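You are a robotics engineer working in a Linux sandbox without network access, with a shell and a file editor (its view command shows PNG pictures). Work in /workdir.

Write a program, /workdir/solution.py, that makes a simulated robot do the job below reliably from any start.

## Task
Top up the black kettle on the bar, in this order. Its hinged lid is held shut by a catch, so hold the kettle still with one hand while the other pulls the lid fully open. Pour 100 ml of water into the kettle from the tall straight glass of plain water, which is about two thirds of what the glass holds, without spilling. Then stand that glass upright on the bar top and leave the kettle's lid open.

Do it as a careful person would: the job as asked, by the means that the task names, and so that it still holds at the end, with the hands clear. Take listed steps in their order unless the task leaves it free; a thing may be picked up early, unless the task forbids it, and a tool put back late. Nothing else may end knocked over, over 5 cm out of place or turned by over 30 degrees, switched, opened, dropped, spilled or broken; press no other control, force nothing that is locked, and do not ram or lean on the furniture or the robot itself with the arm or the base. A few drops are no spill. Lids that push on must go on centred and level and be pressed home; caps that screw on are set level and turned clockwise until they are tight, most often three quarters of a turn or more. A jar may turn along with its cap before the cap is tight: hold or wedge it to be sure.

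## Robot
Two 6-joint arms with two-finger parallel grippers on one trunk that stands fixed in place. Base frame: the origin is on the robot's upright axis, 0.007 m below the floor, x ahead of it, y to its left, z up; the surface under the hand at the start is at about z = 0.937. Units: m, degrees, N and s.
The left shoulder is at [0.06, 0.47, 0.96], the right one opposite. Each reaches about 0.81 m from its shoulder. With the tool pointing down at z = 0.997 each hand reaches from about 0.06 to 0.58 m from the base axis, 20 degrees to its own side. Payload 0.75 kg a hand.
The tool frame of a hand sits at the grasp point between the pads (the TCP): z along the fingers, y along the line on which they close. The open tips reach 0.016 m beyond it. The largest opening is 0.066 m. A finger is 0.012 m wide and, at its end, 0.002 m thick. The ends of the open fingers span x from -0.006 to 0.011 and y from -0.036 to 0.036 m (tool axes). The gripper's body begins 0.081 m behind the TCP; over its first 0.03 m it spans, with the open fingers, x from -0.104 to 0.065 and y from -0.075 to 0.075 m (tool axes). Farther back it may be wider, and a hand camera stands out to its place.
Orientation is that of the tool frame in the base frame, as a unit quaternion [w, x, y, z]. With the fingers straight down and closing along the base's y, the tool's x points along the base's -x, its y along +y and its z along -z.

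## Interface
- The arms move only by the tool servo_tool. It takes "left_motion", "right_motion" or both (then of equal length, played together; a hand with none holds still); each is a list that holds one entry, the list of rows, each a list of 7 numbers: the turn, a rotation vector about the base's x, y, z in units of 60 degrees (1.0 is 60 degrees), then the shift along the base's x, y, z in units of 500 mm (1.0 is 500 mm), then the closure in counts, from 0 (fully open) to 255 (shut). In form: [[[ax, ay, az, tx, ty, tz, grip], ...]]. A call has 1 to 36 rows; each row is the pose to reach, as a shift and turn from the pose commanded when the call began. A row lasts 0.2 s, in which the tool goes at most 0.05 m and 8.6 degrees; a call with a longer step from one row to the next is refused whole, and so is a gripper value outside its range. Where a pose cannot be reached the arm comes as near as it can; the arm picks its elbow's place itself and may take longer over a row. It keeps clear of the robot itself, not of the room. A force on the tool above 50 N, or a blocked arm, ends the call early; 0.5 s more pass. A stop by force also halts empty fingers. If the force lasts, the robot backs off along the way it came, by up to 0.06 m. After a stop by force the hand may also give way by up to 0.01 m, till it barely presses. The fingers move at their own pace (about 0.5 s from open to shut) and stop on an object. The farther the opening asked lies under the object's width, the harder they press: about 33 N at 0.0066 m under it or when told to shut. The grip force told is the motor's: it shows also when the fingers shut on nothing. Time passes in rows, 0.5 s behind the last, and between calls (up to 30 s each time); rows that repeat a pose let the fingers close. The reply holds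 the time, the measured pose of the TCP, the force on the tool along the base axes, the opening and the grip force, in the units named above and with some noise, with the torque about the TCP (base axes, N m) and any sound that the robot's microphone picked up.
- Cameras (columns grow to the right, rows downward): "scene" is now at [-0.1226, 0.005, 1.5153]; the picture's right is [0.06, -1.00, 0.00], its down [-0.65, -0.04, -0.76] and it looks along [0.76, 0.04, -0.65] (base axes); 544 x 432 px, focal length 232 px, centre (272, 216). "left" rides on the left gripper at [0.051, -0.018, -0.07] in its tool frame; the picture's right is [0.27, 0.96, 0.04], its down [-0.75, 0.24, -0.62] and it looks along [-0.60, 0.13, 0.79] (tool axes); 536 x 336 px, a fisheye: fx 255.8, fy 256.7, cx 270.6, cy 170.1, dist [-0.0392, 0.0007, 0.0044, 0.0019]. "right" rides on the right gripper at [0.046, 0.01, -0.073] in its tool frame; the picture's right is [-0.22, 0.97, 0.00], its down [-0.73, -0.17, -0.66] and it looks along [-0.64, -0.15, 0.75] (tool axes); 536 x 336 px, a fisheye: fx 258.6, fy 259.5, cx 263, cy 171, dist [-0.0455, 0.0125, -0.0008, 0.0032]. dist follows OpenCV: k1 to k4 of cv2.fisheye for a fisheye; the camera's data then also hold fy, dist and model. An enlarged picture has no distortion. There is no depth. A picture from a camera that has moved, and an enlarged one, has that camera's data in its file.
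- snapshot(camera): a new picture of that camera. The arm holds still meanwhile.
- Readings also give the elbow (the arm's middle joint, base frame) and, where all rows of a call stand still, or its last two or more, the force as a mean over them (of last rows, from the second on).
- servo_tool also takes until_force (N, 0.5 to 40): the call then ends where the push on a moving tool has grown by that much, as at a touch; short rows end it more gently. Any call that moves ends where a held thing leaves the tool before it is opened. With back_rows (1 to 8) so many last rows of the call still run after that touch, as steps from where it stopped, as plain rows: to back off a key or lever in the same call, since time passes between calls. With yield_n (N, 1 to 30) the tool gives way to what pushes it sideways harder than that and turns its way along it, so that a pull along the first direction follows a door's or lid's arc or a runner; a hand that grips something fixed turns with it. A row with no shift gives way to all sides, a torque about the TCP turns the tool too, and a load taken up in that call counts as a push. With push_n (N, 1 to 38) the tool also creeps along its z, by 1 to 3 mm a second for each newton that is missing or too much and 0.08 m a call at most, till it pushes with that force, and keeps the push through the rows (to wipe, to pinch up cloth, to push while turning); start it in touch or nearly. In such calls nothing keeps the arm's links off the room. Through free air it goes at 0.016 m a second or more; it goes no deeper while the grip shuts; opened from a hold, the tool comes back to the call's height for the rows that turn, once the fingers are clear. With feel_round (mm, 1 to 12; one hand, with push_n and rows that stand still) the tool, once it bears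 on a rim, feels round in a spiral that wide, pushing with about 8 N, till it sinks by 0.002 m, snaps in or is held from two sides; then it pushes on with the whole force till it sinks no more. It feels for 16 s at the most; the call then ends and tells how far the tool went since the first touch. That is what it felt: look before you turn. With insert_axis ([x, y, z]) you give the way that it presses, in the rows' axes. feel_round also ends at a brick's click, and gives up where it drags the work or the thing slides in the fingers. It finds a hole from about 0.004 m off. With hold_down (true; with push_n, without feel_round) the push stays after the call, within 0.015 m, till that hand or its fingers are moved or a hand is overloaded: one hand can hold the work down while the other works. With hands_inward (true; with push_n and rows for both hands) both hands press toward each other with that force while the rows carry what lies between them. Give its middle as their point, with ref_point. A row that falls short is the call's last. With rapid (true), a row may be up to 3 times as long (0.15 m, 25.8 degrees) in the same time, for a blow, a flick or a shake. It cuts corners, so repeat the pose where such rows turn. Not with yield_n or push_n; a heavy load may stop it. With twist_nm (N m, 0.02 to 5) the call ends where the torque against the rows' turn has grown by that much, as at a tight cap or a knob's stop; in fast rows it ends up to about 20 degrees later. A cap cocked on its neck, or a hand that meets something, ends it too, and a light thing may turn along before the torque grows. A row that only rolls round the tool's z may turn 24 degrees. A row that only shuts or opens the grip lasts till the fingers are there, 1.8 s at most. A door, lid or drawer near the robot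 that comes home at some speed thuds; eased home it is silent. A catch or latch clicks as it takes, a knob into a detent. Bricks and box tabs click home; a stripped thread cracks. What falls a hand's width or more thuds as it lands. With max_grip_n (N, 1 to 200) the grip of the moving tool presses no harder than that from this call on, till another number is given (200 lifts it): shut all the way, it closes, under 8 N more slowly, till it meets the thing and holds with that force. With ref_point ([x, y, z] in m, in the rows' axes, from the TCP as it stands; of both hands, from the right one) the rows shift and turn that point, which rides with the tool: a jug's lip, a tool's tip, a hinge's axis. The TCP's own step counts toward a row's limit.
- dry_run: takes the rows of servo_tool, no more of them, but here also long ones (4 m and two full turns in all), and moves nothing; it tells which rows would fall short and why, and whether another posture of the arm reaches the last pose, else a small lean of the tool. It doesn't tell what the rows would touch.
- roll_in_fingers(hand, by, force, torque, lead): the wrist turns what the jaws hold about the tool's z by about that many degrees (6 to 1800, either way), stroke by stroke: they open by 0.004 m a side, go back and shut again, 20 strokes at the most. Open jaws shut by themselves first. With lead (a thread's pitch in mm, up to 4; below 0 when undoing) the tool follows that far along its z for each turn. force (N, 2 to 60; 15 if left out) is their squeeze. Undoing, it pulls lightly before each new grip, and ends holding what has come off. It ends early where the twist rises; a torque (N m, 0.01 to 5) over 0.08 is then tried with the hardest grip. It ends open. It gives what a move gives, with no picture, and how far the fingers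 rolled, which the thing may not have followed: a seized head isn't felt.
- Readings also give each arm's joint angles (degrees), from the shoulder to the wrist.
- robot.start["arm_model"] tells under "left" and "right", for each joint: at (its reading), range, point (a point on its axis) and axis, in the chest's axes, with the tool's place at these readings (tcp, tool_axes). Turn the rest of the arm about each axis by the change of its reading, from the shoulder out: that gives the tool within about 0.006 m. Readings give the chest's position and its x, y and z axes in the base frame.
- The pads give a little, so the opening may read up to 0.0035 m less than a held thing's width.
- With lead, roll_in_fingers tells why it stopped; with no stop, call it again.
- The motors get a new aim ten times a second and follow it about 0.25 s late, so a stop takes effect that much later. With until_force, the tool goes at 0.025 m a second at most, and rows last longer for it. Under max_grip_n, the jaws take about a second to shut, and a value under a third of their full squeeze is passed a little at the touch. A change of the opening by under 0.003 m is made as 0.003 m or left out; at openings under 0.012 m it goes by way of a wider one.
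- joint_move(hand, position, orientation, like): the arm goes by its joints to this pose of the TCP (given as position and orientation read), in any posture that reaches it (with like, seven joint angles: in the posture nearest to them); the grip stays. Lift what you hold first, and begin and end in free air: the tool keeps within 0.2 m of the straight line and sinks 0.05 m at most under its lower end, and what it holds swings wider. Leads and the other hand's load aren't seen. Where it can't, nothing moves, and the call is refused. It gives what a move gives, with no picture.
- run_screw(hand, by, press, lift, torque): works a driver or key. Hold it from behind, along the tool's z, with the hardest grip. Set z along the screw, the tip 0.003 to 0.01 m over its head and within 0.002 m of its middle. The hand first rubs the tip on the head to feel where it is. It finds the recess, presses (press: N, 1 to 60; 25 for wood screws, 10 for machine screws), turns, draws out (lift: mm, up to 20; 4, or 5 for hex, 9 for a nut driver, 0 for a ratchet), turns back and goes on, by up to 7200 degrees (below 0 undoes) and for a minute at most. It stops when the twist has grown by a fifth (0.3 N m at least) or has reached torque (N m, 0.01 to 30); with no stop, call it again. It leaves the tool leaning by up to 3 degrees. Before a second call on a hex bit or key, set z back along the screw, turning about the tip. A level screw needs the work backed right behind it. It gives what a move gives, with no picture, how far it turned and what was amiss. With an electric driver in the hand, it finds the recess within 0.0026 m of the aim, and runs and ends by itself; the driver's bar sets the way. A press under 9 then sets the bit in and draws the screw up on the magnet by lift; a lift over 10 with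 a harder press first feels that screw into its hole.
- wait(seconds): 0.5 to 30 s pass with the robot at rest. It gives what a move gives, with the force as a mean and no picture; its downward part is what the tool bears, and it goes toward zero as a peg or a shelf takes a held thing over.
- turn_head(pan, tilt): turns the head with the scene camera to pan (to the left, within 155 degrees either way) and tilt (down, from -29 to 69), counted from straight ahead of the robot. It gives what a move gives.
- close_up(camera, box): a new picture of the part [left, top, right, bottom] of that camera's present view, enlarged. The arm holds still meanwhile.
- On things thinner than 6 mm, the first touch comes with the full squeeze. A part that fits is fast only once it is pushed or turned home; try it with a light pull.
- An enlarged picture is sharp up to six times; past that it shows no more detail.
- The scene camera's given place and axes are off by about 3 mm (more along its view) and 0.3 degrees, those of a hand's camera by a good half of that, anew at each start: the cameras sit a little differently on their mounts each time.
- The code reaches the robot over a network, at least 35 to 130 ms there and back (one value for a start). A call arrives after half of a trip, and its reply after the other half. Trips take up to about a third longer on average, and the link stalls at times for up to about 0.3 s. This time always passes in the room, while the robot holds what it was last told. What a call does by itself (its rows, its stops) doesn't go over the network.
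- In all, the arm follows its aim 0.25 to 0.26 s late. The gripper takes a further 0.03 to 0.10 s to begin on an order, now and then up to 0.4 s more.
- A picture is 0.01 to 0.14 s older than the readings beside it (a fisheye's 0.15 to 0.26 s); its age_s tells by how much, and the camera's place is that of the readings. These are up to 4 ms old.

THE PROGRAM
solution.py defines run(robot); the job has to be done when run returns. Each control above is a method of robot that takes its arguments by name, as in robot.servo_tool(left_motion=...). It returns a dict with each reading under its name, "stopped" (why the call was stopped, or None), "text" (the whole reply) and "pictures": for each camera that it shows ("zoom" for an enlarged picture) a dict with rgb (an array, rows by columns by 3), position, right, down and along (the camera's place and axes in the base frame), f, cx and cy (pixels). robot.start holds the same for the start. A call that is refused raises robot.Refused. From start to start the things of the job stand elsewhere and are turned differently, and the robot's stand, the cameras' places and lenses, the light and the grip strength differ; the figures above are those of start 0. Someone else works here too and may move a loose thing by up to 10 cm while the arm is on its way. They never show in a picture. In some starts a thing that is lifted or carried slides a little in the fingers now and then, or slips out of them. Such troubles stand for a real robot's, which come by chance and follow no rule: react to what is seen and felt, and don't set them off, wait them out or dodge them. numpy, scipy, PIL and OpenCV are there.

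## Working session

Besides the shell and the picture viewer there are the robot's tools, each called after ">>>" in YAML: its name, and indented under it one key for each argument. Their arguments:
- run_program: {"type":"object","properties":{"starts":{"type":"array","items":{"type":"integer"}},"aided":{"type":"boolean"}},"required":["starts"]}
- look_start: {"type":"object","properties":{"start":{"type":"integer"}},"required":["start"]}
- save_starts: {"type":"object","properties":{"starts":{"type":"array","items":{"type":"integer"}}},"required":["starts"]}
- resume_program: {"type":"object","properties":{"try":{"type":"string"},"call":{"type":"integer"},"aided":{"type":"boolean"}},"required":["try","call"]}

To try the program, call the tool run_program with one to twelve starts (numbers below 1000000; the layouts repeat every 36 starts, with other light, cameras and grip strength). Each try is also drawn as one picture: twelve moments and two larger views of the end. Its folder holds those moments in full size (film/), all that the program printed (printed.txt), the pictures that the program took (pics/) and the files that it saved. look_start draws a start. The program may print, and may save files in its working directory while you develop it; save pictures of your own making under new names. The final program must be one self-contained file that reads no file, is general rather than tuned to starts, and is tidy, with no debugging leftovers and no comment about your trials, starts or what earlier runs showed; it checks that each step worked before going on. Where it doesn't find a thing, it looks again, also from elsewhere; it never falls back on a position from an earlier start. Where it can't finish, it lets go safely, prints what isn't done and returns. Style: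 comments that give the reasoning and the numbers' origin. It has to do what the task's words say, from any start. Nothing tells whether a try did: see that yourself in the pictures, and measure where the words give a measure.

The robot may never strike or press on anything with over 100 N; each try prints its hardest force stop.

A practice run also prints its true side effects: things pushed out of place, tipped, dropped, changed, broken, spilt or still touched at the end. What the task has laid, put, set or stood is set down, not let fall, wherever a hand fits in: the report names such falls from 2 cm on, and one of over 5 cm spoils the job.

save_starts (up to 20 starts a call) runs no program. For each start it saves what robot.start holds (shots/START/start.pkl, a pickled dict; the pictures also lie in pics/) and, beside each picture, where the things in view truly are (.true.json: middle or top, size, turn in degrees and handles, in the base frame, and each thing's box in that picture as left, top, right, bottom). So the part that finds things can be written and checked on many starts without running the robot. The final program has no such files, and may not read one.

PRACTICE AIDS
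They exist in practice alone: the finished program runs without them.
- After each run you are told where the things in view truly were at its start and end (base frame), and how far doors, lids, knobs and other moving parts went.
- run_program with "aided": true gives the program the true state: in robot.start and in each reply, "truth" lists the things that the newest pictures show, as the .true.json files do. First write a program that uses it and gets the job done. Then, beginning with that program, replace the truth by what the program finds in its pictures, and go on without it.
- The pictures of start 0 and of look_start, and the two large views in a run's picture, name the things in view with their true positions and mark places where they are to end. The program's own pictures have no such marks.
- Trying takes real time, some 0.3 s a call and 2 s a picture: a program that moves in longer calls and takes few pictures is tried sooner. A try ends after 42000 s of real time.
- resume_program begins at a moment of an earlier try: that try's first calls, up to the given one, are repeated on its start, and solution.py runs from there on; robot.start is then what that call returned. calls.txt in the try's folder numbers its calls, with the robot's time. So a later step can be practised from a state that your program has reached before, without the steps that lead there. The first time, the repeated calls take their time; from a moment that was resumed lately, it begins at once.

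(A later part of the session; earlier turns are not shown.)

```bash
cd /workdir && cat src/60_room.py src/70_plans.py
```

```text
# ---------------------------------------------------------------- the room, and ways through it
BAR_HALF = np.array([0.3725, 0.605])  # half the bar top's depth and width
DICE = np.random.default_rng(0)


class Room:
    """What is known to stand where. The bar's frame lies in the middle of its top."""

    def __init__(self):
        self.bar = self.kettle = self.kettle_home = self.glass = None
        self.lid, self.level = 0.0, USUAL_LEVEL
        self.carried = False  # while the glass is, self.glass tells where it stood

    def to_fixtures(self, points):
        """The distance to the bar top and to the zones where the bar's other things are kept."""
        x, y, z = np.moveaxis(carry(inverse(self.bar), points), -1, 0)
        glasses = z - 0.16  # till it is found, the water glass may stand anywhere
        if self.glass is not None:  # the others stand at the back, and not close to it
            glasses = np.maximum(to_corner(0.08 - x, glasses),
                                 0.085 - norm((points - place(self.glass))[..., :2]))
        flasks = np.maximum(to_corner(0.02 - x, y + 0.32), z - 0.25)
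        return np.min([z, glasses, flasks, 0.25 - x, to_corner(0.13 - x, 0.45 - y),
                       to_corner(-0.13 - x, y + 0.56)], 0)

    def distance(self, points, without=None):
        """The distance to the nearest obstacle, leaving out the thing that is named."""
        distance = self.to_fixtures(points)
        if without != "kettle" and self.kettle is not None:
            p = carry(inverse(self.kettle), points)
            distance = np.min([distance, to_kettle(p, self.lid), to_switch(p)], 0)
        if without != "glass" and self.glass is not None and not self.carried:
            distance = np.minimum(distance, to_glass(carry(inverse(self.glass), points)))
        return distance

    def clearance(self, balls, without=None):
        return (self.distance(balls[0], without) - balls[1]).min(-1)

    def astray(self, kettles):
        """How far these poses are from the kettle's home; 1 is the task's 5 cm or 30 degrees."""
        change, spots = inverse(self.kettle_home) @ kettles, [(0, 0, 0), (0.031, 0, 0)]  # axis, middle
        return np.maximum(norm(carry(change, spots) - spots).max(-1) / 0.05,
                          np.abs(bearing(change[..., :3, 0])) / (30 * DEG))

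    def but(self, **changes):
        other = Room()
        vars(other).update(vars(self), **changes)
        return other


def apart(moving, still):
    """The least distance between two sets of balls."""
    return (norm(moving[0][..., None, :] - still[0]) - still[1] - moving[1][:, None]).min((-1, -2))


def glass_balls(T):
    """Balls that cover the glass at pose T: a row along it, and its two edges."""
    edges = lathe(np.array([(0.027, 0.003), (0.029, GLASS_HEIGHT - 0.003)]), 12).reshape(-1, 3)
    row = np.linspace(0.02, GLASS_HEIGHT - 0.02, 8)[:, None] * Z
    return carry(T, np.r_[row, edges]), np.r_[np.full(8, 0.032), np.full(len(edges), 0.004)]


def joint_line(a, b):
    """Joint angles from a (left out) to b. The wrist goes through straight on its own."""
    if a[4] * b[4] < 0:
        flip = np.tile(a + (b - a) * a[4] / (a[4] - b[4]), (3, 1))
        flip[:, 4] = np.sign([a[4], 0, b[4]]) * 12 * DEG
        return np.r_[joint_line(a, flip[0]), flip[1:], joint_line(flip[2], b)]
    return np.linspace(a, b, 2 + int(sweep(b - a) / 0.02))[1:]


def sweep(change):
    """About how far a change of joint angles moves the hand: each joint's lever (m)."""
    return norm(change * [0.6, 0.6, 0.45, 0.15, 0.2, 0.1])


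def chain_to(node, previous):
    """The nodes on the way to this one, from dijkstra's table of predecessors."""
    return chain_to(previous[node], previous) + [node] if node >= 0 else []


def waypoints(arm, ends, count=500):
    """Random joint angles with the hand about as at either end: above the way between them, or
    nearer to the shoulder."""
    tools, like = tool_pose(arm.side, ends), DICE.integers(2, size=count)
    spots = DICE.dirichlet([0.5, 0.5], count) @ place(tools) + DICE.normal(0.09 * Z, 0.09, (count, 3))
    spots += DICE.uniform(0, 0.35, (count, 1)) * (SHOULDER[arm.side] - spots) * [1, 1, 0]
    poses = twist(np.c_[spots, DICE.normal(0, [0.25, 0.25, 0.6], (count, 3))]) @ pose(tools[like, :3, :3])
    q = arm.angles(poses, np.sign(ends[like, 4]))
    return q[leeway(q) > 4 * DEG]


def join(ends, targets, reach):
    """Grow a tree from either end toward the targets and toward the other tree till they meet
    (RRT-Connect). Returns the corners of the way, or None."""
    trees, parents = [[end] for end in ends], [[-1], [-1]]

    def grow(k, target):
        nearest = np.argmin(sweep(trees[k] - target))
        trees[k].append(reach(trees[k][nearest], target))
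        parents[k].append(nearest)
        return trees[k][-1]

    for turn_of, target in zip(cycle((0, 1)), [ends[1], *targets]):
        tip = grow(turn_of, target)
        if np.array_equal(grow(1 - turn_of, tip), tip):
            out, back = ([tree[i] for i in chain_to(len(tree) - 1, up)] for tree, up in zip(trees, parents))
            return out + back[-2::-1]
    return None


def route(arm, goal, clearance):
    """Joint angles on a free way to the goal.

    If it can, it keeps 3.5 cm clear, which covers a hand that is off by 6 degrees; near its
    ends it is content with what there is.
    """
    ends = np.array([arm.q, goal])
    at_ends = np.maximum(clearance(ends), [-np.inf, 0.004])

    def reach(a, b):  # how far the straight way is free; it cannot end at a straight wrist
        q = joint_line(a, b)
        wanted = np.minimum(margin, (at_ends - 0.004 + 0.1 * sweep(q[:, None] - ends)).min(1))
        free = np.logical_and.accumulate(clearance(q) > wanted)
        return b if free[-1] else np.r_[[a], q[free & (np.abs(q[:, 4]) > 10 * DEG)]][-1]

    for margin in (0.035, 0.025, 0.015):
        corners = join(ends, waypoints(arm, ends), reach)
        if corners:
            break
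    else:
        raise Trouble(f"the {arm.side} arm has no free way")
    path = np.concatenate([ends[:1], *map(joint_line, corners, corners[1:])])
    for shares in DICE.beta(0.6, 0.6, (40, 2)):  # short cuts
        i, k = (np.sort(shares) * (len(path) - 1)).round().astype(int)
        a, b = path[i], path[k]
        gain = sweep(np.diff(path[i:k + 1], axis=0)).sum() - sweep(b - a)
        if gain > 0.01 and a[4] * b[4] and np.array_equal(reach(a, b), b):
            path = np.r_[path[:i + 1], joint_line(a, b), path[k + 1:]]
    return path[1:]


# ---------------------------------------------------------------- grasps and plans
# The shoulders stand 0.94 m apart, so the kettle is near the end of one arm's reach and no
# single grasp suits every turn of it. Each step has a family of grasps with a cost each, and
# takes the best one that an arm can carry through.
STAND_OFF = 0.13  # from here the hand's camera sees the whole thing
AJAR = 0.046  # the opening for handle and knob: 12 mm to spare on either side
OVERPULL = FULLY_OPEN + 3 * DEG  # from 75 degrees on the lid stays open; at 94 the kettle tips
OFF_KNOB = shift(-0.02, 0, -0.03), shift(-0.03, 0, -0.08)  # backward, and away from the lid
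PIVOT = shift(-0.04)  # pushed sideways at its handle, the kettle turns about this point
LIFT = shift(z=0.05)
LEAST_TILT, MOST_TILT = 20 * DEG, 86 * DEG  # of the glass, beside the kettle
Way = namedtuple("Way", "merit arm bend index poses q")


def aimed(at, heading, pitch):
    """The tool at a point, fingers closing level; the pads' middle is 2 mm off the TCP."""
    return pose(at=at) @ turn(Z, heading * DEG) @ turn(Y, (90 + pitch) * DEG) @ shift(-0.002)


def coming_in(grasps, near, dip=0.0):
    """Four poses for each grasp: for a first look, for a near look, half way in, and the grasp."""
    return grasps[:, None] @ shift([dip, 0, 0, 0], 0, [-STAND_OFF, -near, -near / 2, 0])


def fitting_kettle(entries, costs, lid=0.0):
    """Those grasps at which the open hand stays 4 mm off the kettle and 12 mm over the bar."""
    balls = hand_balls(AJAR)
    p = carry(entries, balls[:, :3])
    spare = (np.min([to_kettle(p, lid), to_switch(p), p[..., 2] - 0.008], 0) - balls[:, 3]).min((1, 2))
    return entries[spare > 0.004], (costs + 50 * np.maximum(0, 0.009 - spare))[spare > 0.004]


def handle_grasps(lid):
    """Best is the upright bar, from behind and deep in the fingers, where they are wide. The
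    top bar, taken from the side, is a poorer hold, but nearer when the handle points away."""
    height, heading, pitch, depth = grid([0.095, 0.125], np.arange(80, 281, 10),
                                         [0, 12, 24, 36], [0.004, 0.02])
    upright = aimed(np.c_[0.132 - 0.064 * height, 0 * height, height], heading, pitch) @ shift(z=depth)
    costs = 0.25 * ((heading - 180) / 90) ** 2 + np.abs(pitch - 12) / 150 + 0.25 * (depth < 0.01)
    heading, pitch, flip = grid(np.r_[80:131:10, 230:281:10], [0, 12, 24, 36], [1, -1])
    along = aimed(np.zeros(3), heading, pitch)[:, :3, 2]
    closing = unit(np.cross(X, along)) * flip[:, None]
    top = pose(np.stack([np.cross(closing, along), closing, along], -1), (0.091, 0, 0.18))
    return fitting_kettle(coming_in(np.r_[upright, top @ shift(-0.002)], 0.07),
                          np.r_[costs, np.full(len(top), 0.9)], lid)


def knob_grasps():
    """From the side, so that the hand can roll over with the lid. The hand's camera looks
    upward, so the first look is taken from 5 cm lower, where it sees the kettle's body."""
    heading, pitch = grid(np.arange(0, 360, 10), [16, 22, 30, 40, 55])
    return fitting_kettle(coming_in(aimed(KNOB, heading, pitch) @ shift(z=-0.002), 0.055, 0.05),
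                          np.abs(pitch - 22) / 100)


HANDLE_GRASPS, KNOB_GRASPS = {lid: handle_grasps(lid) for lid in (0.0, FULLY_OPEN)}, knob_grasps()


def ways(room, thing, arms, poses, costs, least=-np.inf, count=1, laden=0, near=None):
    """The best rows of tool poses, given in a thing's frame, that an arm can go through without
    a jump and 12 mm clear of all else. In the last `laden` poses it bears the glass.
    Among equals the posture wins that is nearest to the arm's present one, or to `near`."""
    postures, tools = [(arm, bend) for arm in arms for bend in (1, -1)], getattr(room, thing) @ poses
    q = np.array([arm.angles(tools, bend) for arm, bend in postures])
    spare = leeway(q).min(-1)
    merit = np.minimum((spare + 4 * DEG) / (18 * DEG), 1) - costs
    if laden:
        share = burden(q[:, :, -laden:]).max(-1) / [[arm.strength] for arm, _ in postures]
        merit -= np.interp(share, [0.93, 0.97, 1, 1.025], [0, 0.12, 0.6, 1.5], right=np.inf)
    good = (spare > 6 * DEG) & (merit > least) & np.all(np.abs(np.diff(q, axis=2)) < 50 * DEG, (2, 3))
    rank = 0.12 * sweep(q[:, :, 0] - ([[arm.q] for arm, _ in postures] if near is None else near)) - merit
    ranking = np.argwhere(good)[np.argsort(rank[good])]
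    ranked = (Way(merit[k, i], *postures[k], i, poses[i], q[k, i]) for k, i in ranking)

    def clear(way):  # the hand may come close to the thing itself, the forearm's six balls not
        centres, radii = arm_balls(way.arm.side, way.q, WIDE)
        centres += way.arm.offsets[6:]
        return (room.clearance((centres, radii), thing).min() > 0.012
                and room.clearance((centres[:, -6:], radii[-6:])).min() > 0.012)
    return list(islice(filter(clear, ranked), count))


def lookout(room, arm):
    """A tool pose high over the bar's side, from which the hand's camera sees behind the kettle."""
    way = (carry(room.bar, [-0.1, 0.05, 0]) - SHOULDER[arm.side]) * [1, 1, 0]
    at = SHOULDER[arm.side] + unit(way) * np.clip(norm(way) - 0.33, 0.25, 0.42)
    return aimed([*at[:2], room.bar[2, 3] + 0.25], bearing(way) / DEG, 62)


def plan_opening(room, arms, merit):
    """The ways of the hand that holds the handle and of the one that swings the knob over."""
    entries, costs = KNOB_GRASPS
    swing = lid_pose(np.linspace(0, OVERPULL, 7)[1:]) @ entries[:, -1:]
    knobs = np.concatenate([entries, swing, swing[:, -1:] @ OFF_KNOB], 1)
    pairs = []
    for holder, opener in (arms, arms[::-1]):
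        pulls = ways(room, "kettle", [opener], knobs, costs, merit, 20)
        holds = pulls and ways(room, "kettle", [holder], *HANDLE_GRASPS[room.lid], merit, 30)
        pairs += [(hold, pull) for hold in holds for pull in pulls]
    for hold, pull in sorted(pairs, key=lambda pair: -pair[0].merit - pair[1].merit):
        holding = arm_balls(hold.arm.side, hold.q[-1], 2 * HANDLE_RADIUS)
        if apart(arm_balls(pull.arm.side, pull.q, AJAR), holding).min() > 0.02:
            return hold, pull
    return None


def glass_ways(room, arm, load, least=-np.inf, near=None):
    """The best way, if any, to take the glass so that it sits at `load` in the tool, or to set
    it down from there. Room beside the kettle is worth a turn away from the glass's x."""
    headings = np.arange(-180, 180, 5)
    entries = coming_in(turn(Z, headings * DEG) @ inverse(load), 0.08)
    poses, hand = np.concatenate([entries, LIFT @ entries[:, -1:]], 1), hand_balls(WIDE)
    centres = carry(inverse(room.kettle) @ room.glass @ poses, hand[:, :3])
    spare = (to_kettle(centres, room.lid) - hand[:, 3]).min((1, 2))
    costs = np.abs(headings) / 1000 + 10 * np.maximum(0, 0.04 - spare)
    return ways(room, "glass", [arm], poses, costs, least, laden=0 if room.carried else 2, near=near)


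def tipped(heading, spin, gap, tilt):
    """The pouring glass in the kettle's frame. It swings round the near rim, `gap` away from it,
    with its lip 55 mm farther on: at the tilts that pour, just short of the kettle's middle."""
    return (turn(Z, heading) @ shift(-RIM_RADIUS, 0, RIM_HEIGHT) @ turn(Y, tilt)
            @ shift(-gap - glass_radius(GLASS_HEIGHT), 0, 0.055 - GLASS_HEIGHT) @ turn(Z, spin))


def pour_styles(load):
    """The ways of tipping a glass that sits at `load` in the tool, such that hand and glass
    miss the open kettle: their tool poses, their costs and their numbers for tipped()."""
    heading, across, gap = grid(np.arange(0, 360, 10) * DEG, np.r_[-80:-39:10, 40:81:10] * DEG,
                                [0.022, 0.032, 0.042])
    styles, hand = np.c_[heading, across - bearing(load[2, :3]), gap], hand_balls(GLASS_GAP)
    poses = tipped(*styles.T[..., None], np.linspace(LEAST_TILT, MOST_TILT, 5)) @ inverse(load)
    spare = np.min([(to_kettle(carry(poses, centres), FULLY_OPEN) - radii).min((1, 2))
                    for centres, radii in ((hand[:, :3], hand[:, 3]), glass_balls(load))], 0)
    costs = 8 * (gap - gap.min()) + 50 * np.maximum(0, 0.02 - spare)
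    return poses[spare > 0.01], costs[spare > 0.01], styles[spare > 0.01]


# The glass is taken near its centre of mass and deep in the fingers, where they are wide, so
# that it cannot swing. Lower down, the hand's camera would meet the bar.
GRIP_HEIGHT = 0.068
LOADS = inverse(aimed(GRIP_HEIGHT * Z, 0, np.array([18, 26, 14, 36])) @ shift(z=0.022))
POURS = [pour_styles(load)[:2] for load in LOADS]


def glass_grasps():
    """For sliding the glass over the bar: low, so that it does not tip; the fingertips reach
    farthest, but hold it less well."""
    heading, pitch, depth = grid(np.arange(0, 360, 10), [12, 16, 26], [-0.004, 0.004, 0.022])
    height = np.interp(pitch, [12, 26], [0.069, 0.05])
    grasps = aimed(np.outer(height, Z), heading, pitch) @ shift(z=depth)
    return coming_in(grasps, 0.08), 0.1 * (pitch < 20) + 0.2 * (pitch < 14) + 600 * (0.022 - depth) ** 2


def glass_arm(room, arms):
    return min(arms, key=lambda arm: norm(place(room.glass) - SHOULDER[arm.side]))


def plan_draw(room, arms, berth):
    """The shortest way, if any, to slide the glass to where it can be lifted with ease: if it
    can be had, a place that is `berth` away from the kettle and from the kettle's home."""
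    arm, kettles = glass_arm(room, arms), place(np.array([room.kettle, room.kettle_home]))
    length, angle = grid(np.arange(0.05, 0.3, 0.025), np.arange(-80, 81, 20) * DEG)
    moves = length[:, None] * turn(Z, bearing(SHOULDER[arm.side] - place(room.glass)) + angle)[:, :3, 0]
    lacking = np.maximum(0, berth - norm(place(room.glass) + moves[:, None] - kettles).min(1))
    for move in moves[np.argsort(length + 3 * lacking + 0.01 * np.abs(angle))]:
        path = pose(at=np.linspace(0, move, 5)) @ room.glass
        spare = room.distance(carry(path, np.outer([0.07, 0.14], Z)), "glass").min(1)
        if spare.min() > min(0.065, spare[0] - 0.002) and from_edge(room, path[-1]).min() > 0.08:
            if glass_ways(room.but(glass=path[-1]), arm, LOADS[0], 0.8):
                for way in leading_ways(room, "glass", [arm], glass_grasps(), path):
                    return way
    return None


def plan_filling(room, arms, merit):
    """A way to take the glass such that it can also be poured, or else one that draws it nearer
    for that. Returns the way and whether it is the former."""
    arm = glass_arm(room, arms)
    pours = [(load, pour) for load, styles in zip(LOADS, POURS)
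             for pour in ways(room.but(carried=True), "kettle", [arm], *styles, merit, laden=5)]
    for load, pour in pours:
        for way in glass_ways(room, arm, load, merit, pour.q[0]):
            return way, True
    way = plan_draw(room, arms, 0.22) if pours else None
    return way and (way, False)


def from_edge(room, poses):
    """How far these poses are from the bar's long and its short edges."""
    return BAR_HALF - np.abs(carry(inverse(room.bar), place(poses))[..., :2])


def has_room(room, kettles):
    """Whether kettles at these poses stand 3.5 cm from the bar's edge and the other things, or
    about as far as the kettle does now or did at home."""
    def spare(poses):
        spots = carry(poses, [(0, 0, 0.145), (0.12, 0, 0.145), (0.05, -0.09, 0.145)])
        return np.c_[room.distance(spots, "kettle") - [0.08, 0.02, 0.025], from_edge(room, poses) - 0.08]
    known = spare(np.array([room.kettle, room.kettle_home])).min(0)
    return np.all(spare(kettles) > np.minimum(0.035, known - 0.008), -1)


def leading_ways(room, thing, arms, grasps, path):
    """The best way, if any, to grasp a thing, lead it along a path and let go of it."""
    moves, (entries, costs) = inverse(getattr(room, thing)) @ path, grasps
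    poses = np.concatenate([entries, moves[1:] @ entries[:, -1:], moves[-1] @ entries[:, 2:0:-1]], 1)
    return ways(room, thing, arms, poses, costs)


def plan_spin(room, arms):
    """The way to turn the shut kettle on the spot by its knob, till its handle is in reach."""
    for angle in np.array([45, -45, 60, -60, 80, -80]) * DEG:
        path = room.kettle @ turn(Z, np.linspace(0, angle, 7))
        if ways(room.but(kettle=path[-1]), "kettle", arms, *HANDLE_GRASPS[room.lid], 0.4) and has_room(room, path).all():
            path[1:, 2, 3] -= 0.003  # bearing down a little keeps the lid in its catch
            for way in leading_ways(room, "kettle", arms, KNOB_GRASPS, path):
                return way
    return None


def kettle_web(room, arms):
    """Poses that the kettle may take, its present one and its home first, and the cost of
    sliding it between neighbours: the way and 0.1 m a radian, all the dearer the poorer the
    best hold on the handle is there. The kettle has to be steered like a trailer: where more
    than about half of the way goes sideways, the round handle turns in the fingers."""
    steps = np.arange(-20, 21) * 0.03
    ahead, aside, angle = grid(steps, steps, np.arange(-180, 180, 15) * DEG)
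    lattice = room.kettle_home @ PIVOT @ shift(ahead, aside) @ turn(Z, angle) @ inverse(PIVOT)
    nodes = np.r_[[room.kettle, room.kettle_home], lattice]
    reach = np.max([norm((place(nodes) - at)[:, :2]) for at in SHOULDER.values()], 0)
    nodes = nodes[has_room(room, nodes) & (reach < max(0.73, *reach[:2]) + 0.03)]
    sample = [part[::3] for part in HANDLE_GRASPS[room.lid]]
    holds = (ways(room.but(kettle=node), "kettle", arms, *sample) for node in nodes)
    toll = np.array([2 - hold[0].merit if hold else np.inf for hold in holds])

    pivots = nodes @ PIVOT
    a, b = KDTree(np.c_[place(pivots), 0.14 * nodes[:, :2, 0]]).query_pairs(0.068, output_type="ndarray").T
    change = inverse(pivots[a]) @ pivots[b]
    angle = bearing(change[:, :3, 0])
    length = 0.001 + np.hypot(norm(place(change)), 0.1 * angle)
    skid = np.abs(place(turn(Z, -angle / 2) @ change)[:, 1])
    costs = (length + skid + 10 * np.maximum(0, skid - 0.45 * length)) * np.maximum(toll[a], toll[b])
    return nodes, csr_matrix((costs, (a, b)), (len(nodes),) * 2)


def plan_move(room, arms, suits):
    """The first slide toward the pose for the kettle that suits and is cheapest to get to and
    home from. Where the handle is out of reach at home, a pose close to it has to do."""
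    nodes, web = kettle_web(room, arms)
    near = np.flatnonzero(room.astray(nodes) < 0.85)
    back = (dijkstra(web, False, near) + 0.5 * room.astray(nodes[near])[:, None]).min(0)
    there, previous = dijkstra(web, False, 0, True)
    costs = 0.8 * there + back
    for goal in np.argsort(costs)[:np.isfinite(costs).sum()]:
        if goal and suits(room.but(kettle=nodes[goal])):
            chain, options = chain_to(goal, previous), []
            for count, stop in enumerate(chain[1:], 2):  # how far one hold gets, against how good it is
                gain = there[stop] / there[goal] + 0.5 * (stop == goal)
                options += [(gain * np.exp(1.5 * way.merit), stop, way)
                            for way in leading_ways(room, "kettle", arms, HANDLE_GRASPS[room.lid], nodes[chain[:count]])]
            if options:
                return max(options)[2]
    return None
```

```bash
cd /workdir && cat src/65_find.py src/80_eyes.py; cat dev/trace.py dev/s.sh dev/ed.py
```

```text
# ---------------------------------------------------------------- finding things in pictures

def bar_shape(_eye):
    """Those edges of the 45 mm thick slab that stand out from what lies behind them."""
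    x, y = BAR_HALF
    edges = (((-x, -y, -0.045), (-x, y, -0.045), -X - Z), ((-x, y, 0), (0.15, y, 0), Y),
             ((-x, -y, 0), (0, -y, 0), -Y), ((x, -0.2, 0), (x, 0.4, 0), X))
    return np.concatenate([outline_rows(np.linspace(a, b, int(100 * norm(np.subtract(b, a)))), out, STEP)
                           for a, b, out in edges])


def fit_bar(view):
    """The bar's Fit. Its height is the task's rough figure till the kettle's foot tells better."""
    x, y, angle = grid(np.arange(0.5, 0.95, 0.015), np.arange(-0.7, 0.7, 0.025), np.arange(-16, 17, 2) * DEG)
    poses = shift(x, y, 0.93) @ turn(Z, angle)
    marks = np.concatenate([view.match(bar_shape(None)[::4], part, 3.0) for part in np.array_split(poses, 8)])
    return fit(view, bar_shape, poses[np.argmax(marks)], freedoms([0.015, 0.02, 0], [0, 0, 1.5]), 300)


def likely_places(view, bar, shape, count):
    """The poses on the bar at which a round thing's outline fits best."""
    x, y = np.meshgrid(np.arange(-0.35, 0.24, 0.007), np.arange(-0.5, 0.56, 0.007), indexing="ij")
    spots = carry(bar, np.stack([x, y, 0 * x], -1))
    poses = pose(at=spots) @ turn(Z, bearing(spots - view.eye))
    marks = np.zeros(x.shape)
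    for i, j in zip(*grid(range(0, x.shape[0], 12), range(0, x.shape[1], 12))):
        patch = np.s_[i:i + 12, j:j + 12]  # small enough for one outline to do for all of it
        middle = poses[patch][tuple(np.array(x[patch].shape) // 2)]
        if view.shows(carry(middle, 0.07 * Z)):
            scale = round(0.007 * view.picture["f"] / norm(place(middle) - view.eye) + 0.5) / 2
            outline = view.visible(shape, middle, 3 * scale)
            if len(outline) >= 20:
                marks[patch] = view.match(outline, poses[patch], scale)
    peaks = (marks == ndimage.maximum_filter(marks, 9)) & (marks > 0)
    return poses[peaks][np.argsort(-marks[peaks])[:count]]


def along_sight(view, T, spread):
    """The row for fit() that moves a thing at pose T along the line of sight."""
    return [np.r_[spread * unit(carry(inverse(T), view.eye) - 0.1 * Z), 0, 0, 0]]


def fit_kettle(view, guess, depth):
    """The kettle's best Fit near a place, however it is turned, and the lid's angle: left
    alone, the lid is either down or fully open. `depth` is the doubt along the line of sight."""
    def near(shape, T, aside, angle, tries):
        freedom = np.r_[freedoms([aside, aside, 0], [0, 0, angle]), along_sight(view, T, depth)]
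        return fit(view, shape, T, freedom, tries)

    poses, found = near(round_kettle_shape, guess, 0.015, 0, 600).pose @ turn(Z, np.arange(0, 360, 8) * DEG), []
    for lid in (0.0, FULLY_OPEN):
        support = np.array([judged(view, kettle_shape(lid), T, 2.0).support for T in poses])
        peaks = np.flatnonzero(support == ndimage.maximum_filter1d(support, 3, mode="wrap"))
        found += [(near(kettle_shape(lid), poses[i], 0.003, 5, 200), lid)
                  for i in peaks[np.argsort(-support[peaks])[:3]]]
    best, lid = max(found, key=lambda pair: pair[0].support)
    return near(kettle_shape(lid), best.pose, 0.003, 3, 1200), lid


def read_level(view, T, expected):
    """The water's height on the axis of a glass at pose T. Things behind the glass draw edges
    too, so a height 1 cm from the expected one has to fit better by 0.04."""
    return max(np.arange(GLASS_FLOOR + 0.005, 0.1, 0.0003),
               key=lambda level: judged(view, level_shape(level, T[2, :3]), T, 1.4, 8).mark
               - 0.04 * ((level - expected) / 0.01) ** 2)


def fit_glass(view, guess, level):
    """The standing glass's best Fit near a place, and its water level, near the given one."""
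    freedom = freedoms([0.008, 0.008, 0.001], 0)
    spot = fit(view, glass_shape(None), guess, freedom, 400).pose
    level = read_level(view, spot, level)
    found = fit(view, glass_shape(level), spot, freedom / 3, 200)
    # Through plain water the colours' tones differ by about 0.1, through the drink by 0.9.
    tones = view.sample(view.pixels(carry(found.pose, np.outer(np.linspace(0.02, 0.14, 25), Z))), 3)
    return found if np.percentile(np.ptp(tones, axis=1), 70) < 0.5 else Fit(guess, 0.0, 0.0), level


def fit_held_glass(view, guess):
    """The best Fit of the glass in the hand, which may have slid down by several centimetres.

    It often swings by a degree or two. A slide along its axis shows only at the faint rim,
    and a millimetre is worth 3 ml, so a slide has to fit clearly better than none.
    """
    fits = []
    for drop, slide, swing, handicap in ((0, 0, 2.5, 0), (0, 0.004, 3, 0.04), (0.01, 0.01, 5, 0.06),
                                         (0.035, 0.01, 5, 0.06), (0.06, 0.01, 5, 0.1)):
        freedom = freedoms([0.0015 * swing, 0.001, slide], [swing / 8, swing, 0], (GRIP_HEIGHT + drop) * Z)
        fits.append((fit(view, held_glass_shape, guess @ shift(z=-drop), freedom), handicap))
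    return max(fits, key=lambda pair: pair[0].mark - pair[1])[0]


# ---------------------------------------------------------------- keeping an eye on the room
GOOD_MARK = 0.48  # right fits get 0.55 to 0.85, outlines on the wrong thing stay under 0.45
IN_VIEW = 0.72  # the share of a thing that has to show for it to be recognised
FAIR_MARK = 0.42  # enough where a thing is expected, and dark hands blur its outline


def box(low, high):
    return np.stack(grid(*zip(low, high)), -1)


EXTENT = {"kettle": box((-0.05, -0.15, -0.01), (0.05, 0.15, 0.3)),
          "glass": box((-0.04, -0.07, -0.01), (0.04, 0.07, 0.16))}


class Eyes:
    """Takes pictures and brings the room, the arms' offsets and the load up to date."""

    def __init__(self, robot, room, arms):
        self.robot, self.room, self.arms = robot, room, arms
        self.scene = View(robot.start["pictures"]["scene"])

    def turn_head(self, pan):
        self.robot.turn_head(pan=pan, tilt=38)
        self.scene = View(self.robot.snapshot(camera="scene")["pictures"]["scene"])

    def cover(self, thing, looking=None):
        """The function that tells which points of a thing neither an arm nor the kettle hides."""
        balls = (arm.balls(arm.q) for arm in self.arms if arm is not looking)
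        centres, radii = (np.concatenate(part) for part in zip(*balls))
        kettle, lid = self.room.kettle, self.room.lid

        def unhidden(points, eye):
            rays = unit(points - eye)
            along = np.clip(rays @ (centres - eye).T, 0, norm(points - eye)[:, None])
            free = np.all(norm(eye + along[..., None] * rays[:, None] - centres) > radii, 1)
            if thing == "kettle" or kettle is None:
                return free
            return free & in_sight(points, eye, lambda p: to_kettle(carry(inverse(kettle), p), lid), -0.002)
        return unhidden

    def enlarge(self, thing, points):
        """The View of the least part of the scene that holds these points."""
        at, size = self.scene.pixels(points), self.scene.size
        half = size / 2 * np.clip((np.ptp(at, axis=0) / size).max(), 1 / 6, 0.7)
        middle = np.clip((at.min(0) + at.max(0)) / 2, half, size - half)
        reply = self.robot.close_up(camera="scene", box=np.r_[middle - half, middle + half].round().tolist())
        return View(reply["pictures"]["zoom"], self.cover(thing))

    def close_up(self, thing, T):
        return self.enlarge(thing, place(T) + EXTENT[thing])

    def shape(self, thing):
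        return kettle_shape(self.room.lid) if thing == "kettle" else glass_shape(self.room.level)

    def share_shown(self, view, thing, T):
        """The share of a thing's outline that lies in the picture and is not hidden."""
        points = carry(T, self.shape(thing)(carry(inverse(T), view.eye))[:, :3])
        return np.mean(view.shows(points) & self.cover(thing)(points, view.eye))

    def find_bar(self):
        for pan in (None, 0, -25, 25):
            if pan is not None:
                self.turn_head(pan)
            found = fit_bar(self.scene)
            if found.mark > GOOD_MARK:
                self.room.bar = found.pose
                return
        raise Trouble("the bar is not to be seen")

    def recognise(self, view, thing, guess):
        """Whether the thing shows near the guess; if so, the room takes it in."""
        room = self.room
        if thing == "glass":
            found, level = fit_glass(view, guess, room.level)
            if found.mark > GOOD_MARK:
                room.glass, room.level = pose(at=place(found.pose)), level
        else:  # its size in the picture also tells the height of the bar, the first time
            found, lid = fit_kettle(view, guess, 0.012 if room.kettle is None else 0.0005)
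            if found.mark > GOOD_MARK:
                room.kettle, room.lid, room.bar[2, 3] = found.pose, lid, found.pose[2, 3]
        return found.mark > GOOD_MARK

    def shows_at(self, thing, guess):
        return (self.share_shown(self.scene, thing, guess) > IN_VIEW
                and self.recognise(self.close_up(thing, guess), thing, guess))

    def guesses(self, view, thing):
        shape = round_kettle_shape if thing == "kettle" else self.shape(thing)
        fits = [fit(view, shape, guess, freedoms([0.006, 0.006, 0.003], 0), 200)
                for guess in likely_places(view, self.room.bar, shape, 8)]
        return [found.pose for found in sorted(fits, key=lambda found: -found.support)[:2] if found.mark > 0.3]

    def search(self, thing):
        """Go over the bar in three enlarged parts; returns whether the thing was found."""
        for middle in (-0.05, 0.3, -0.35) if thing == "kettle" else (0.2, -0.1, -0.35):
            part = box((-0.34, middle - 0.28, 0), (0.1, middle + 0.28, 0.2))
            view = self.enlarge(thing, carry(self.room.bar, part))
            if any(self.shows_at(thing, guess) for guess in self.guesses(view, thing)):
                return True
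        return False

    def search_from(self, arm, thing):
        """Look for the thing with a hand's camera; returns whether it was found."""
        if thing == "glass":
            self.aim_at(arm, "kettle")
        view = arm.view(self.cover(thing, arm))
        return any(self.shows_at(thing, guess) or self.recognise(view, thing, guess)
                   for guess in self.guesses(view, thing))

    def check_kettle(self):
        """Make sure that the kettle stands as it did, as far as the hands let it be seen."""
        room = self.room
        if self.share_shown(self.scene, "kettle", room.kettle) > 0.35:
            found = fit(self.close_up("kettle", room.kettle), self.shape("kettle"), room.kettle,
                        freedoms([0.004, 0.004, 0], [0, 0, 3]))
            if found.mark < FAIR_MARK or norm(place(found.pose) - place(room.kettle)) > 0.015:
                raise Trouble("the kettle does not stand as it did")
            room.kettle = found.pose

    def aim_at(self, arm, thing):
        """Correct an arm's readings by how its camera sees a thing; returns whether it did.

        The kettle is the landmark. The glass shows its place better from close by than from
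        the head, so there most of a sideways miss is put down to the glass.
        """
        view, T = arm.view(self.cover(thing, arm)), getattr(self.room, thing)
        loose = 0.008 if thing == "glass" else 0.001
        freedom = np.r_[arm.freedom(T), freedoms([loose, loose, 0], 0)]
        found = max((fit(view, self.shape(thing), T, width * freedom) for width in (0.8, 1.6)),
                    key=lambda found: found.support)
        if found.mark < GOOD_MARK:
            return False
        in_tool, middle = inverse(arm.tool) @ found.pose, shift(z=0.06) if thing == "glass" else shift(0.03, 0, 0.17)
        turns = np.array([1, 1, 1e5] if thing == "glass" else [0.5, 0.5, 1]) * DEG
        arm.calibrate(T @ middle, found.pose @ middle, np.r_[loose, loose, 0.001, turns])
        if thing == "glass":
            self.room.glass = shift(*(place(arm.tool @ in_tool @ middle) - place(T))[:2]) @ T
        return True

    def check_load(self, arm):
        """See how the held glass sits in the fingers; returns the View and the glass's pose.
        After a slide of 15 mm it is nearly off the pads, and its water sinks out of the picture."""
        view = arm.view()
        found = fit_held_glass(view, arm.tool @ arm.load)
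        if found.mark < GOOD_MARK:
            raise Trouble("the glass is not to be seen in the hand")
        arm.load = inverse(arm.tool) @ found.pose
        slid = norm(carry(arm.load, GRIP_HEIGHT * Z) - carry(LOADS[0], GRIP_HEIGHT * Z))
        if slid > 0.015:
            raise Trouble(f"the glass has slid by {1000 * slid:.0f} mm in the fingers")
        return view, found.pose


import time as _t, traceback as _tb
PICS=[]; S=None; J=None; OUT=[]
def _wrap(owner,name,after=None,before=None):
    f=owner[name] if isinstance(owner,dict) else getattr(owner,name)
    def g(*a,**k):
        if before: before(*a,**k)
        r=f(*a,**k)
        if after: after(r,*a,**k)
        return r
    owner.__setitem__(name,g) if isinstance(owner,dict) else setattr(owner,name,g)
_last=[]
_wrap(globals(),'fit',lambda r,v,sh,g,fr,*a:_last.append((r,v,g,fr)))
def _d(D): return fm(np.r_[place(D)*1e3,bearing(D[:3,0])/DEG],0)
def _err(thing):
    r=J.room
    if thing=='kettle' and 'kettle' in S.truth and r.kettle is not None: return fm(np.r_[(place(r.kettle)-place(S.K()))*1e3,bearing((inverse(S.K())@r.kettle)[:3,0])/DEG],0)+f" lid {r.lid/DEG:.0f}/{S.truth['kettle lid']['now']} tilt {S.truth['kettle']['tilt']}"
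    if thing=='glass' and r.glass is not None: return (fm((place(r.glass)-place(S.G()))*1e3,0) if 'tall glass' in S.truth else '')+f' level {r.level*1e3:.1f}'
    return _d(r.kettle)+f' lid {r.lid/DEG:.0f}' if thing=='kettle' and r.kettle is not None else ''
def _keep(tag,n,text,**k):
    if not _last: return log(tag,'no look')
    f,v,g,fr=max(_last[-n:],key=lambda x:x[0].support); r=J.room; pic=dict(v.picture); pic['rgb']=cv2.imencode('.png',pic['rgb'])[1]
    log(f'P{len(PICS)}',tag,[round(x[0].mark,2) for x in _last[-n:]],round(f.support),text)
    PICS.append(dict(tag=tag,pic=pic,fit=tuple(f),guess=g,freedom=fr,room=dict(vars(r)),truth=dict(S.truth),tools=[a.tool for a in J.arms],gaps=[a.gap for a in J.arms],balls=[a.balls(a.q) for a in J.arms],**k)); _last.clear()
_wrap(Eyes,'recognise',lambda r,e,v,th,g:_keep('rec '+th,1,f'{r} '+_err(th)))
_wrap(Eyes,'guesses',lambda r,e,v,th:_keep('guess '+th,8,''),lambda *a:_last.clear())
_wrap(Eyes,'aim_at',lambda r,e,a,th:_keep('aim '+th,2,f'{r} {a.side} {fm(a.offsets[:6]/DEG)} {fm(a.offsets[6:]*1e3)} '+(_err(th) if th=='glass' else ''),side=a.side))
def _guard(name,fn):
    f=getattr(Eyes,name)
    def g(*a):
        _last.clear(); r=None
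        try: r=f(*a); return r
        finally: fn(r,*a)
    setattr(Eyes,name,g)
_guard('check_kettle',lambda r,e:_keep('check',1,_err('kettle')))
def _g(r,e,a):
    f,v,g,fr=_last[-5]; D=inverse(g)@a.tool@a.load; _last[:]=[(x[0]._replace(support=float(np.allclose(x[0].pose,a.tool@a.load))),*x[1:]) for x in _last]; G=a.tool@a.load; t=S.truth.get('tall glass',{})
    _keep('gauge',5,f"slip {fm((carry(D,GRIP_HEIGHT*Z)-GRIP_HEIGHT*Z)*1e3)} {fm(rotvec(D)/DEG)} tilt {np.arccos(min(1,G[2,2]))/DEG:.1f}/{t.get('tilt')} "+(fm((carry(G,.075*Z)-t['centre'])*1e3,0) if t else '')+f' burden {burden(a.q):.2f}',side=a.side)
_guard('check_load',_g)
def _rl(r,v,T,e):
    if J.room.carried: PICS[-1]['level']=r; log(f'LEVEL {r*1e3:.1f} expected {e*1e3:.1f}')
_wrap(globals(),'read_level',_rl)
MOVES=[]
def _pl(r,a,aims,**k):
    if len(aims): MOVES.append((a.side,a.read_angles(),np.array(aims[-8:]),a.load is not None,a.closure,a.reading('contact_force')))
_wrap(Arm,'play',_pl)
def desc(G): return f"({bearing(G[:3,2])/DEG%360:.0f},{-np.arcsin(G[2,2])/DEG:.0f},z{G[2,3]:.2f})"
_goal=[]
def _lead(j,w,th,b):
    if w:
        D=w.poses[-3]@inverse(w.poses[3]); _goal[:]=[(th,getattr(j.room,th)@D)]; log('LEAD',th,w.arm.side,desc(w.poses[3]),round(w.merit,2),_d(D))
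        OUT.append(f'{w.arm.side[0]}{bearing(D[:3,0])/DEG:.0f}' if th=='kettle' else 'G'+w.arm.side[0])
_wrap(Job,'lead',None,_lead)
def _sv(r,j):
    if _goal: th,T=_goal.pop(); log('SLID err',_d(inverse(T)@getattr(j.room,th)))
_wrap(Job,'survey',_sv)
_wrap(Job,'open_lid',lambda r,j,h,p:S.truth and S.zoom(carry(j.room.kettle,.2*Z),4,'pulled'),lambda j,h,p:(OUT.append('O'),log('OPEN',h.arm.side,desc(h.poses[3]),round(h.merit,2),desc(p.poses[3]),round(p.merit,2))))
_lv=[]
import sys as _sys
def _fo(r,a,st,F,tq=None):
    if tq is not None:
        L=_sys._getframe(2).f_locals
        if S.truth and L['force']>8: S.zoom(place(a.tool),6)
        log('CATCH',L['force'],round((a.tool[2,3]-L['shut'][2,3])*1e3),round(norm(a.reading('contact_force'))),*([S.truth['kettle']['tilt'],S.truth['kettle lid']['now']] if S.truth else []))
_wrap(Arm,'strain',_fo)
_wrap(Job,'fill',None,lambda j,w:(OUT.append('P'+w.arm.side[0]),_lv.append(j.room.level),log('FILL',w.arm.side,desc(w.poses[3]),round(w.merit,2))))
_wrap(Job,'pour',None,lambda j,a,st:log('POUR',fm(st[:2]/DEG,0),st[2]))
def _w(r,a,sec):
    if sec>=3:
        G=a.tool@a.load
        if S.truth: S.zoom(carry(G,.12*Z),4)
        log('TIPPED',round(np.arccos(G[2,2])/DEG,1),'lip',fm(carry(inverse(J.room.kettle)@G,.15*Z)*1e3,0))
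_wrap(Arm,'wait',_w)

_seen=[]
def print(*a):
    log(*a); k=str(a[0])[:20]; _seen.append(k)
    if _seen.count(k)<3: _print(*[str(x)[:90] if str(x).startswith('Trouble') else x for x in a])
def run(robot):
    global S,J
    S=Spy(robot); J=Job(S)
    try: J.work()
    except Exception: print([l[:150] for l in _tb.format_exc().splitlines() if '^^' not in l][-7:])
    finally:
        print(*OUT,fm(np.array(J.levels)*1e3),'scene',fm(np.array(_lv[:1]+[J.room.level])*1e3)); _pk.dump(PICS,open('pics.pkl','wb')); _pk.dump(MOVES,open('moves.pkl','wb'))
#!/bin/sh
# short log of a run
grep -v '^  #' runs/$1/log.txt | grep -v 'aim kettle \[0.[6-9].*True\|check \[0.[5-9]\|rec kettle \[0.[6-9]\|guess kettle\|rec glass \[0.[7-9]\|TRUTH  K' | cut -c1-${2:-110}
import glob
def rep(f,a,b):
    f=glob.glob(f'/workdir/src/{f}*')[0] if f[0].isdigit() else '/workdir/'+f
    s=open(f).read(); assert s.count(a)==1,(f,s.count(a),a[:60]); open(f,'w').write(s.replace(a,b))
def cut(f,a,z,b):
    """replace from a up to (not including) z"""
    f=glob.glob(f'/workdir/src/{f}*')[0] if f[0].isdigit() else '/workdir/'+f
    s=open(f).read(); assert s.count(a)==1,(f,s.count(a),a[:60]); i=s.index(a); j=s.index(z,i+1) if z else len(s); open(f,'w').write(s[:i]+b+s[j:])
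```

```bash
cd /workdir && dev/s.sh 032_start30 130 | grep -v CATCH; ls runs/032_start30 runs/032_start30/film; cat runs/032_start30/printed.txt
```

```text
P2 guess glass [0.75, 0.4, 0.4, 0.42, 0.31, 0.31, 0.37, 0.41] 67 
LEAD kettle left (280,36,z0.18) 0.1 [-20 35 0 60]
SLID err [2 6 0 -4]
LEAD kettle left (210,-0,z0.13) 0.89 [-33 -3 -0 34]
SLID err [0 -0 0 -1]
OPEN left (180,12,z0.12) 1.0 (260,16,z0.23) 0.86
P19 aim kettle [0.59, 0.63] 73 True right [-0.1 0.0 -0.0 -0.2 0.9 0.0] [0.2 1.3 0.7] 
TRUTH pulled K [0.441, 0.029, 1.035] 122.0 0 lid 82.0 G [0.549, 0.245, 1.012] 0
LEAD kettle left (160,-0,z0.13) 0.91 [-29 38 -0 76]
SLID err [14 6 0 -1]
LEAD kettle right (180,-0,z0.13) 0.92 [-57 -34 -0 76]
SLID err [7 11 -1 -2]
FILL left (0,18,z0.06) 1.0
P33 aim glass [0.7, 0.7] 105 True left [0.0 0.1 -0.1 0.4 1.6 -2.8] [1.5 6.6 0.8] [0 3 -1] level 72.8
P34 aim glass [0.75, 0.75] 129 True left [0.0 0.1 -0.1 0.3 1.6 -2.7] [1.5 6.5 2.0] [0 3 -1] level 72.8
P35 gauge [0.77, 0.77, 0.77, 0.63, 0.62] 1 slip [-0.3 -0.5 -0.0] [-0.2 -0.2 -0.0] tilt 1.2/1 [0 3 1] burden 0.84
POUR [320 80] 0.042
P36 gauge [0.71, 0.72, 0.73, 0.63, 0.56] 1 slip [-3.9 0.3 -0.0] [-0.1 -0.1 -0.0] tilt 19.9/20 [-1 2 2] burden 0.93
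LEVEL 65.6 expected 72.8
P38 gauge [0.72, 0.75, 0.71, 0.65, 0.58] 1 slip [-0.7 -0.1 -0.0] [0.1 -1.2 0.0] tilt 54.6/55 [-1 4 1] burden 0.96
TIPPED 77.3 lip [-15 14 278]
P39 gauge [0.65, 0.7, 0.7, 0.52, 0.57] 1 slip [0.1 0.0 -5.2] [0.1 -0.3 0.0] tilt 20.1/20 [-0 5 -2] burden 0.94
LEVEL 47.0 expected 45.2
P41 gauge [0.72, 0.71, 0.72, 0.55, 0.55] 1 slip [-0.0 -0.0 -0.0] [-0.1 -0.3 -0.0] tilt 54.5/55 [2 7 -2] burden 0.97
TIPPED 82.8 lip [-9 9 278]
P42 gauge [0.72, 0.71, 0.72, 0.58, 0.56] 1 slip [-2.8 0.1 -0.0] [-0.2 0.5 0.0] tilt 20.0/20 [-0 5 -1] burden 0.94
LEVEL 27.2 expected 28.6
P43 gauge [0.76, 0.75, 0.78, 0.53, 0.6] 1 slip [-0.1 0.1 -0.0] [-0.2 -0.0 -0.0] tilt 0.5/0 [1 5 1] burden 0.84
LEAD kettle right (180,-0,z0.13) 0.92 [21 -46 1 -88]
P49 rec kettle [0.57] 167 True [8 -2 -4 -0] lid 0/2.9 tilt 0
SLID err [-27 23 -0 32]
OPEN right (200,12,z0.09) 0.99 (110,22,z0.23) 0.91
P54 check [0.47] 109 [7 -2 -4 0] lid 0/2.9 tilt 0
P56 aim kettle [0.57, 0.61] 87 True left [0.1 0.2 -0.1 0.4 1.1 -2.7] [5.6 -1.1 1.0] 
TRUTH pulled K [0.434, -0.069, 1.036] -143.0 1 lid 82.0 G [0.549, 0.243, 1.012] 0
LEAD kettle left (130,-0,z0.10) 0.83 [-28 -47 -0 -93]
SLID err [-3 -13 -0 -1]
OPEN left (180,12,z0.12) 1.0 (250,16,z0.23) 0.52
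P69 aim kettle [0.57, 0.56] 63 True right [-0.2 0.1 -0.2 -0.7 1.1 0.9] [2.4 2.4 -2.3] 
TRUTH pulled K [0.455, 0.031, 1.036] 120.0 2 lid 82.0 G [0.551, 0.243, 1.012] 0
LEAD kettle left (260,12,z0.12) 0.8 [-1 -17 0 -42]
SLID err [2 3 -0 -2]
LEAD kettle left (260,36,z0.18) 0.04 [-6 -23 0 -28]
P78 aim kettle [0.59, 0.6] 131 True left [-0.2 0.4 -0.3 -0.1 0.7 -2.4] [-0.8 3.8 0.0] 
P79 aim kettle [0.57, 0.57] 131 True left [-0.2 0.4 -0.3 -0.1 0.6 -2.3] [-0.1 3.7 -0.7] 
SLID err [3 1 -0 -1]
Done: about 104 ml poured.
l60 l34 O l76 r76 Pl r-88 O l-93 O l-42 l-28 [65.6 47.0 27.2] scene [72.8 29.6]
runs/032_start30:
calls.txt
film
film.png
log.txt
moves.pkl
pics
pics.pkl
printed.txt
solution.py

runs/032_start30/film:
00_0s.png
01_34s.png
02_87s.png
03_115s.png
04_177s.png
05_226s.png
06_340s.png
07_423s.png
08_588s.png
09_738s.png
10_967s.png
11_1030s.png
Done: about 104 ml poured.
l60 l34 O l76 r76 Pl r-88 O l-93 O l-42 l-28 [65.6 47.0 27.2] scene [72.8 29.6]
```

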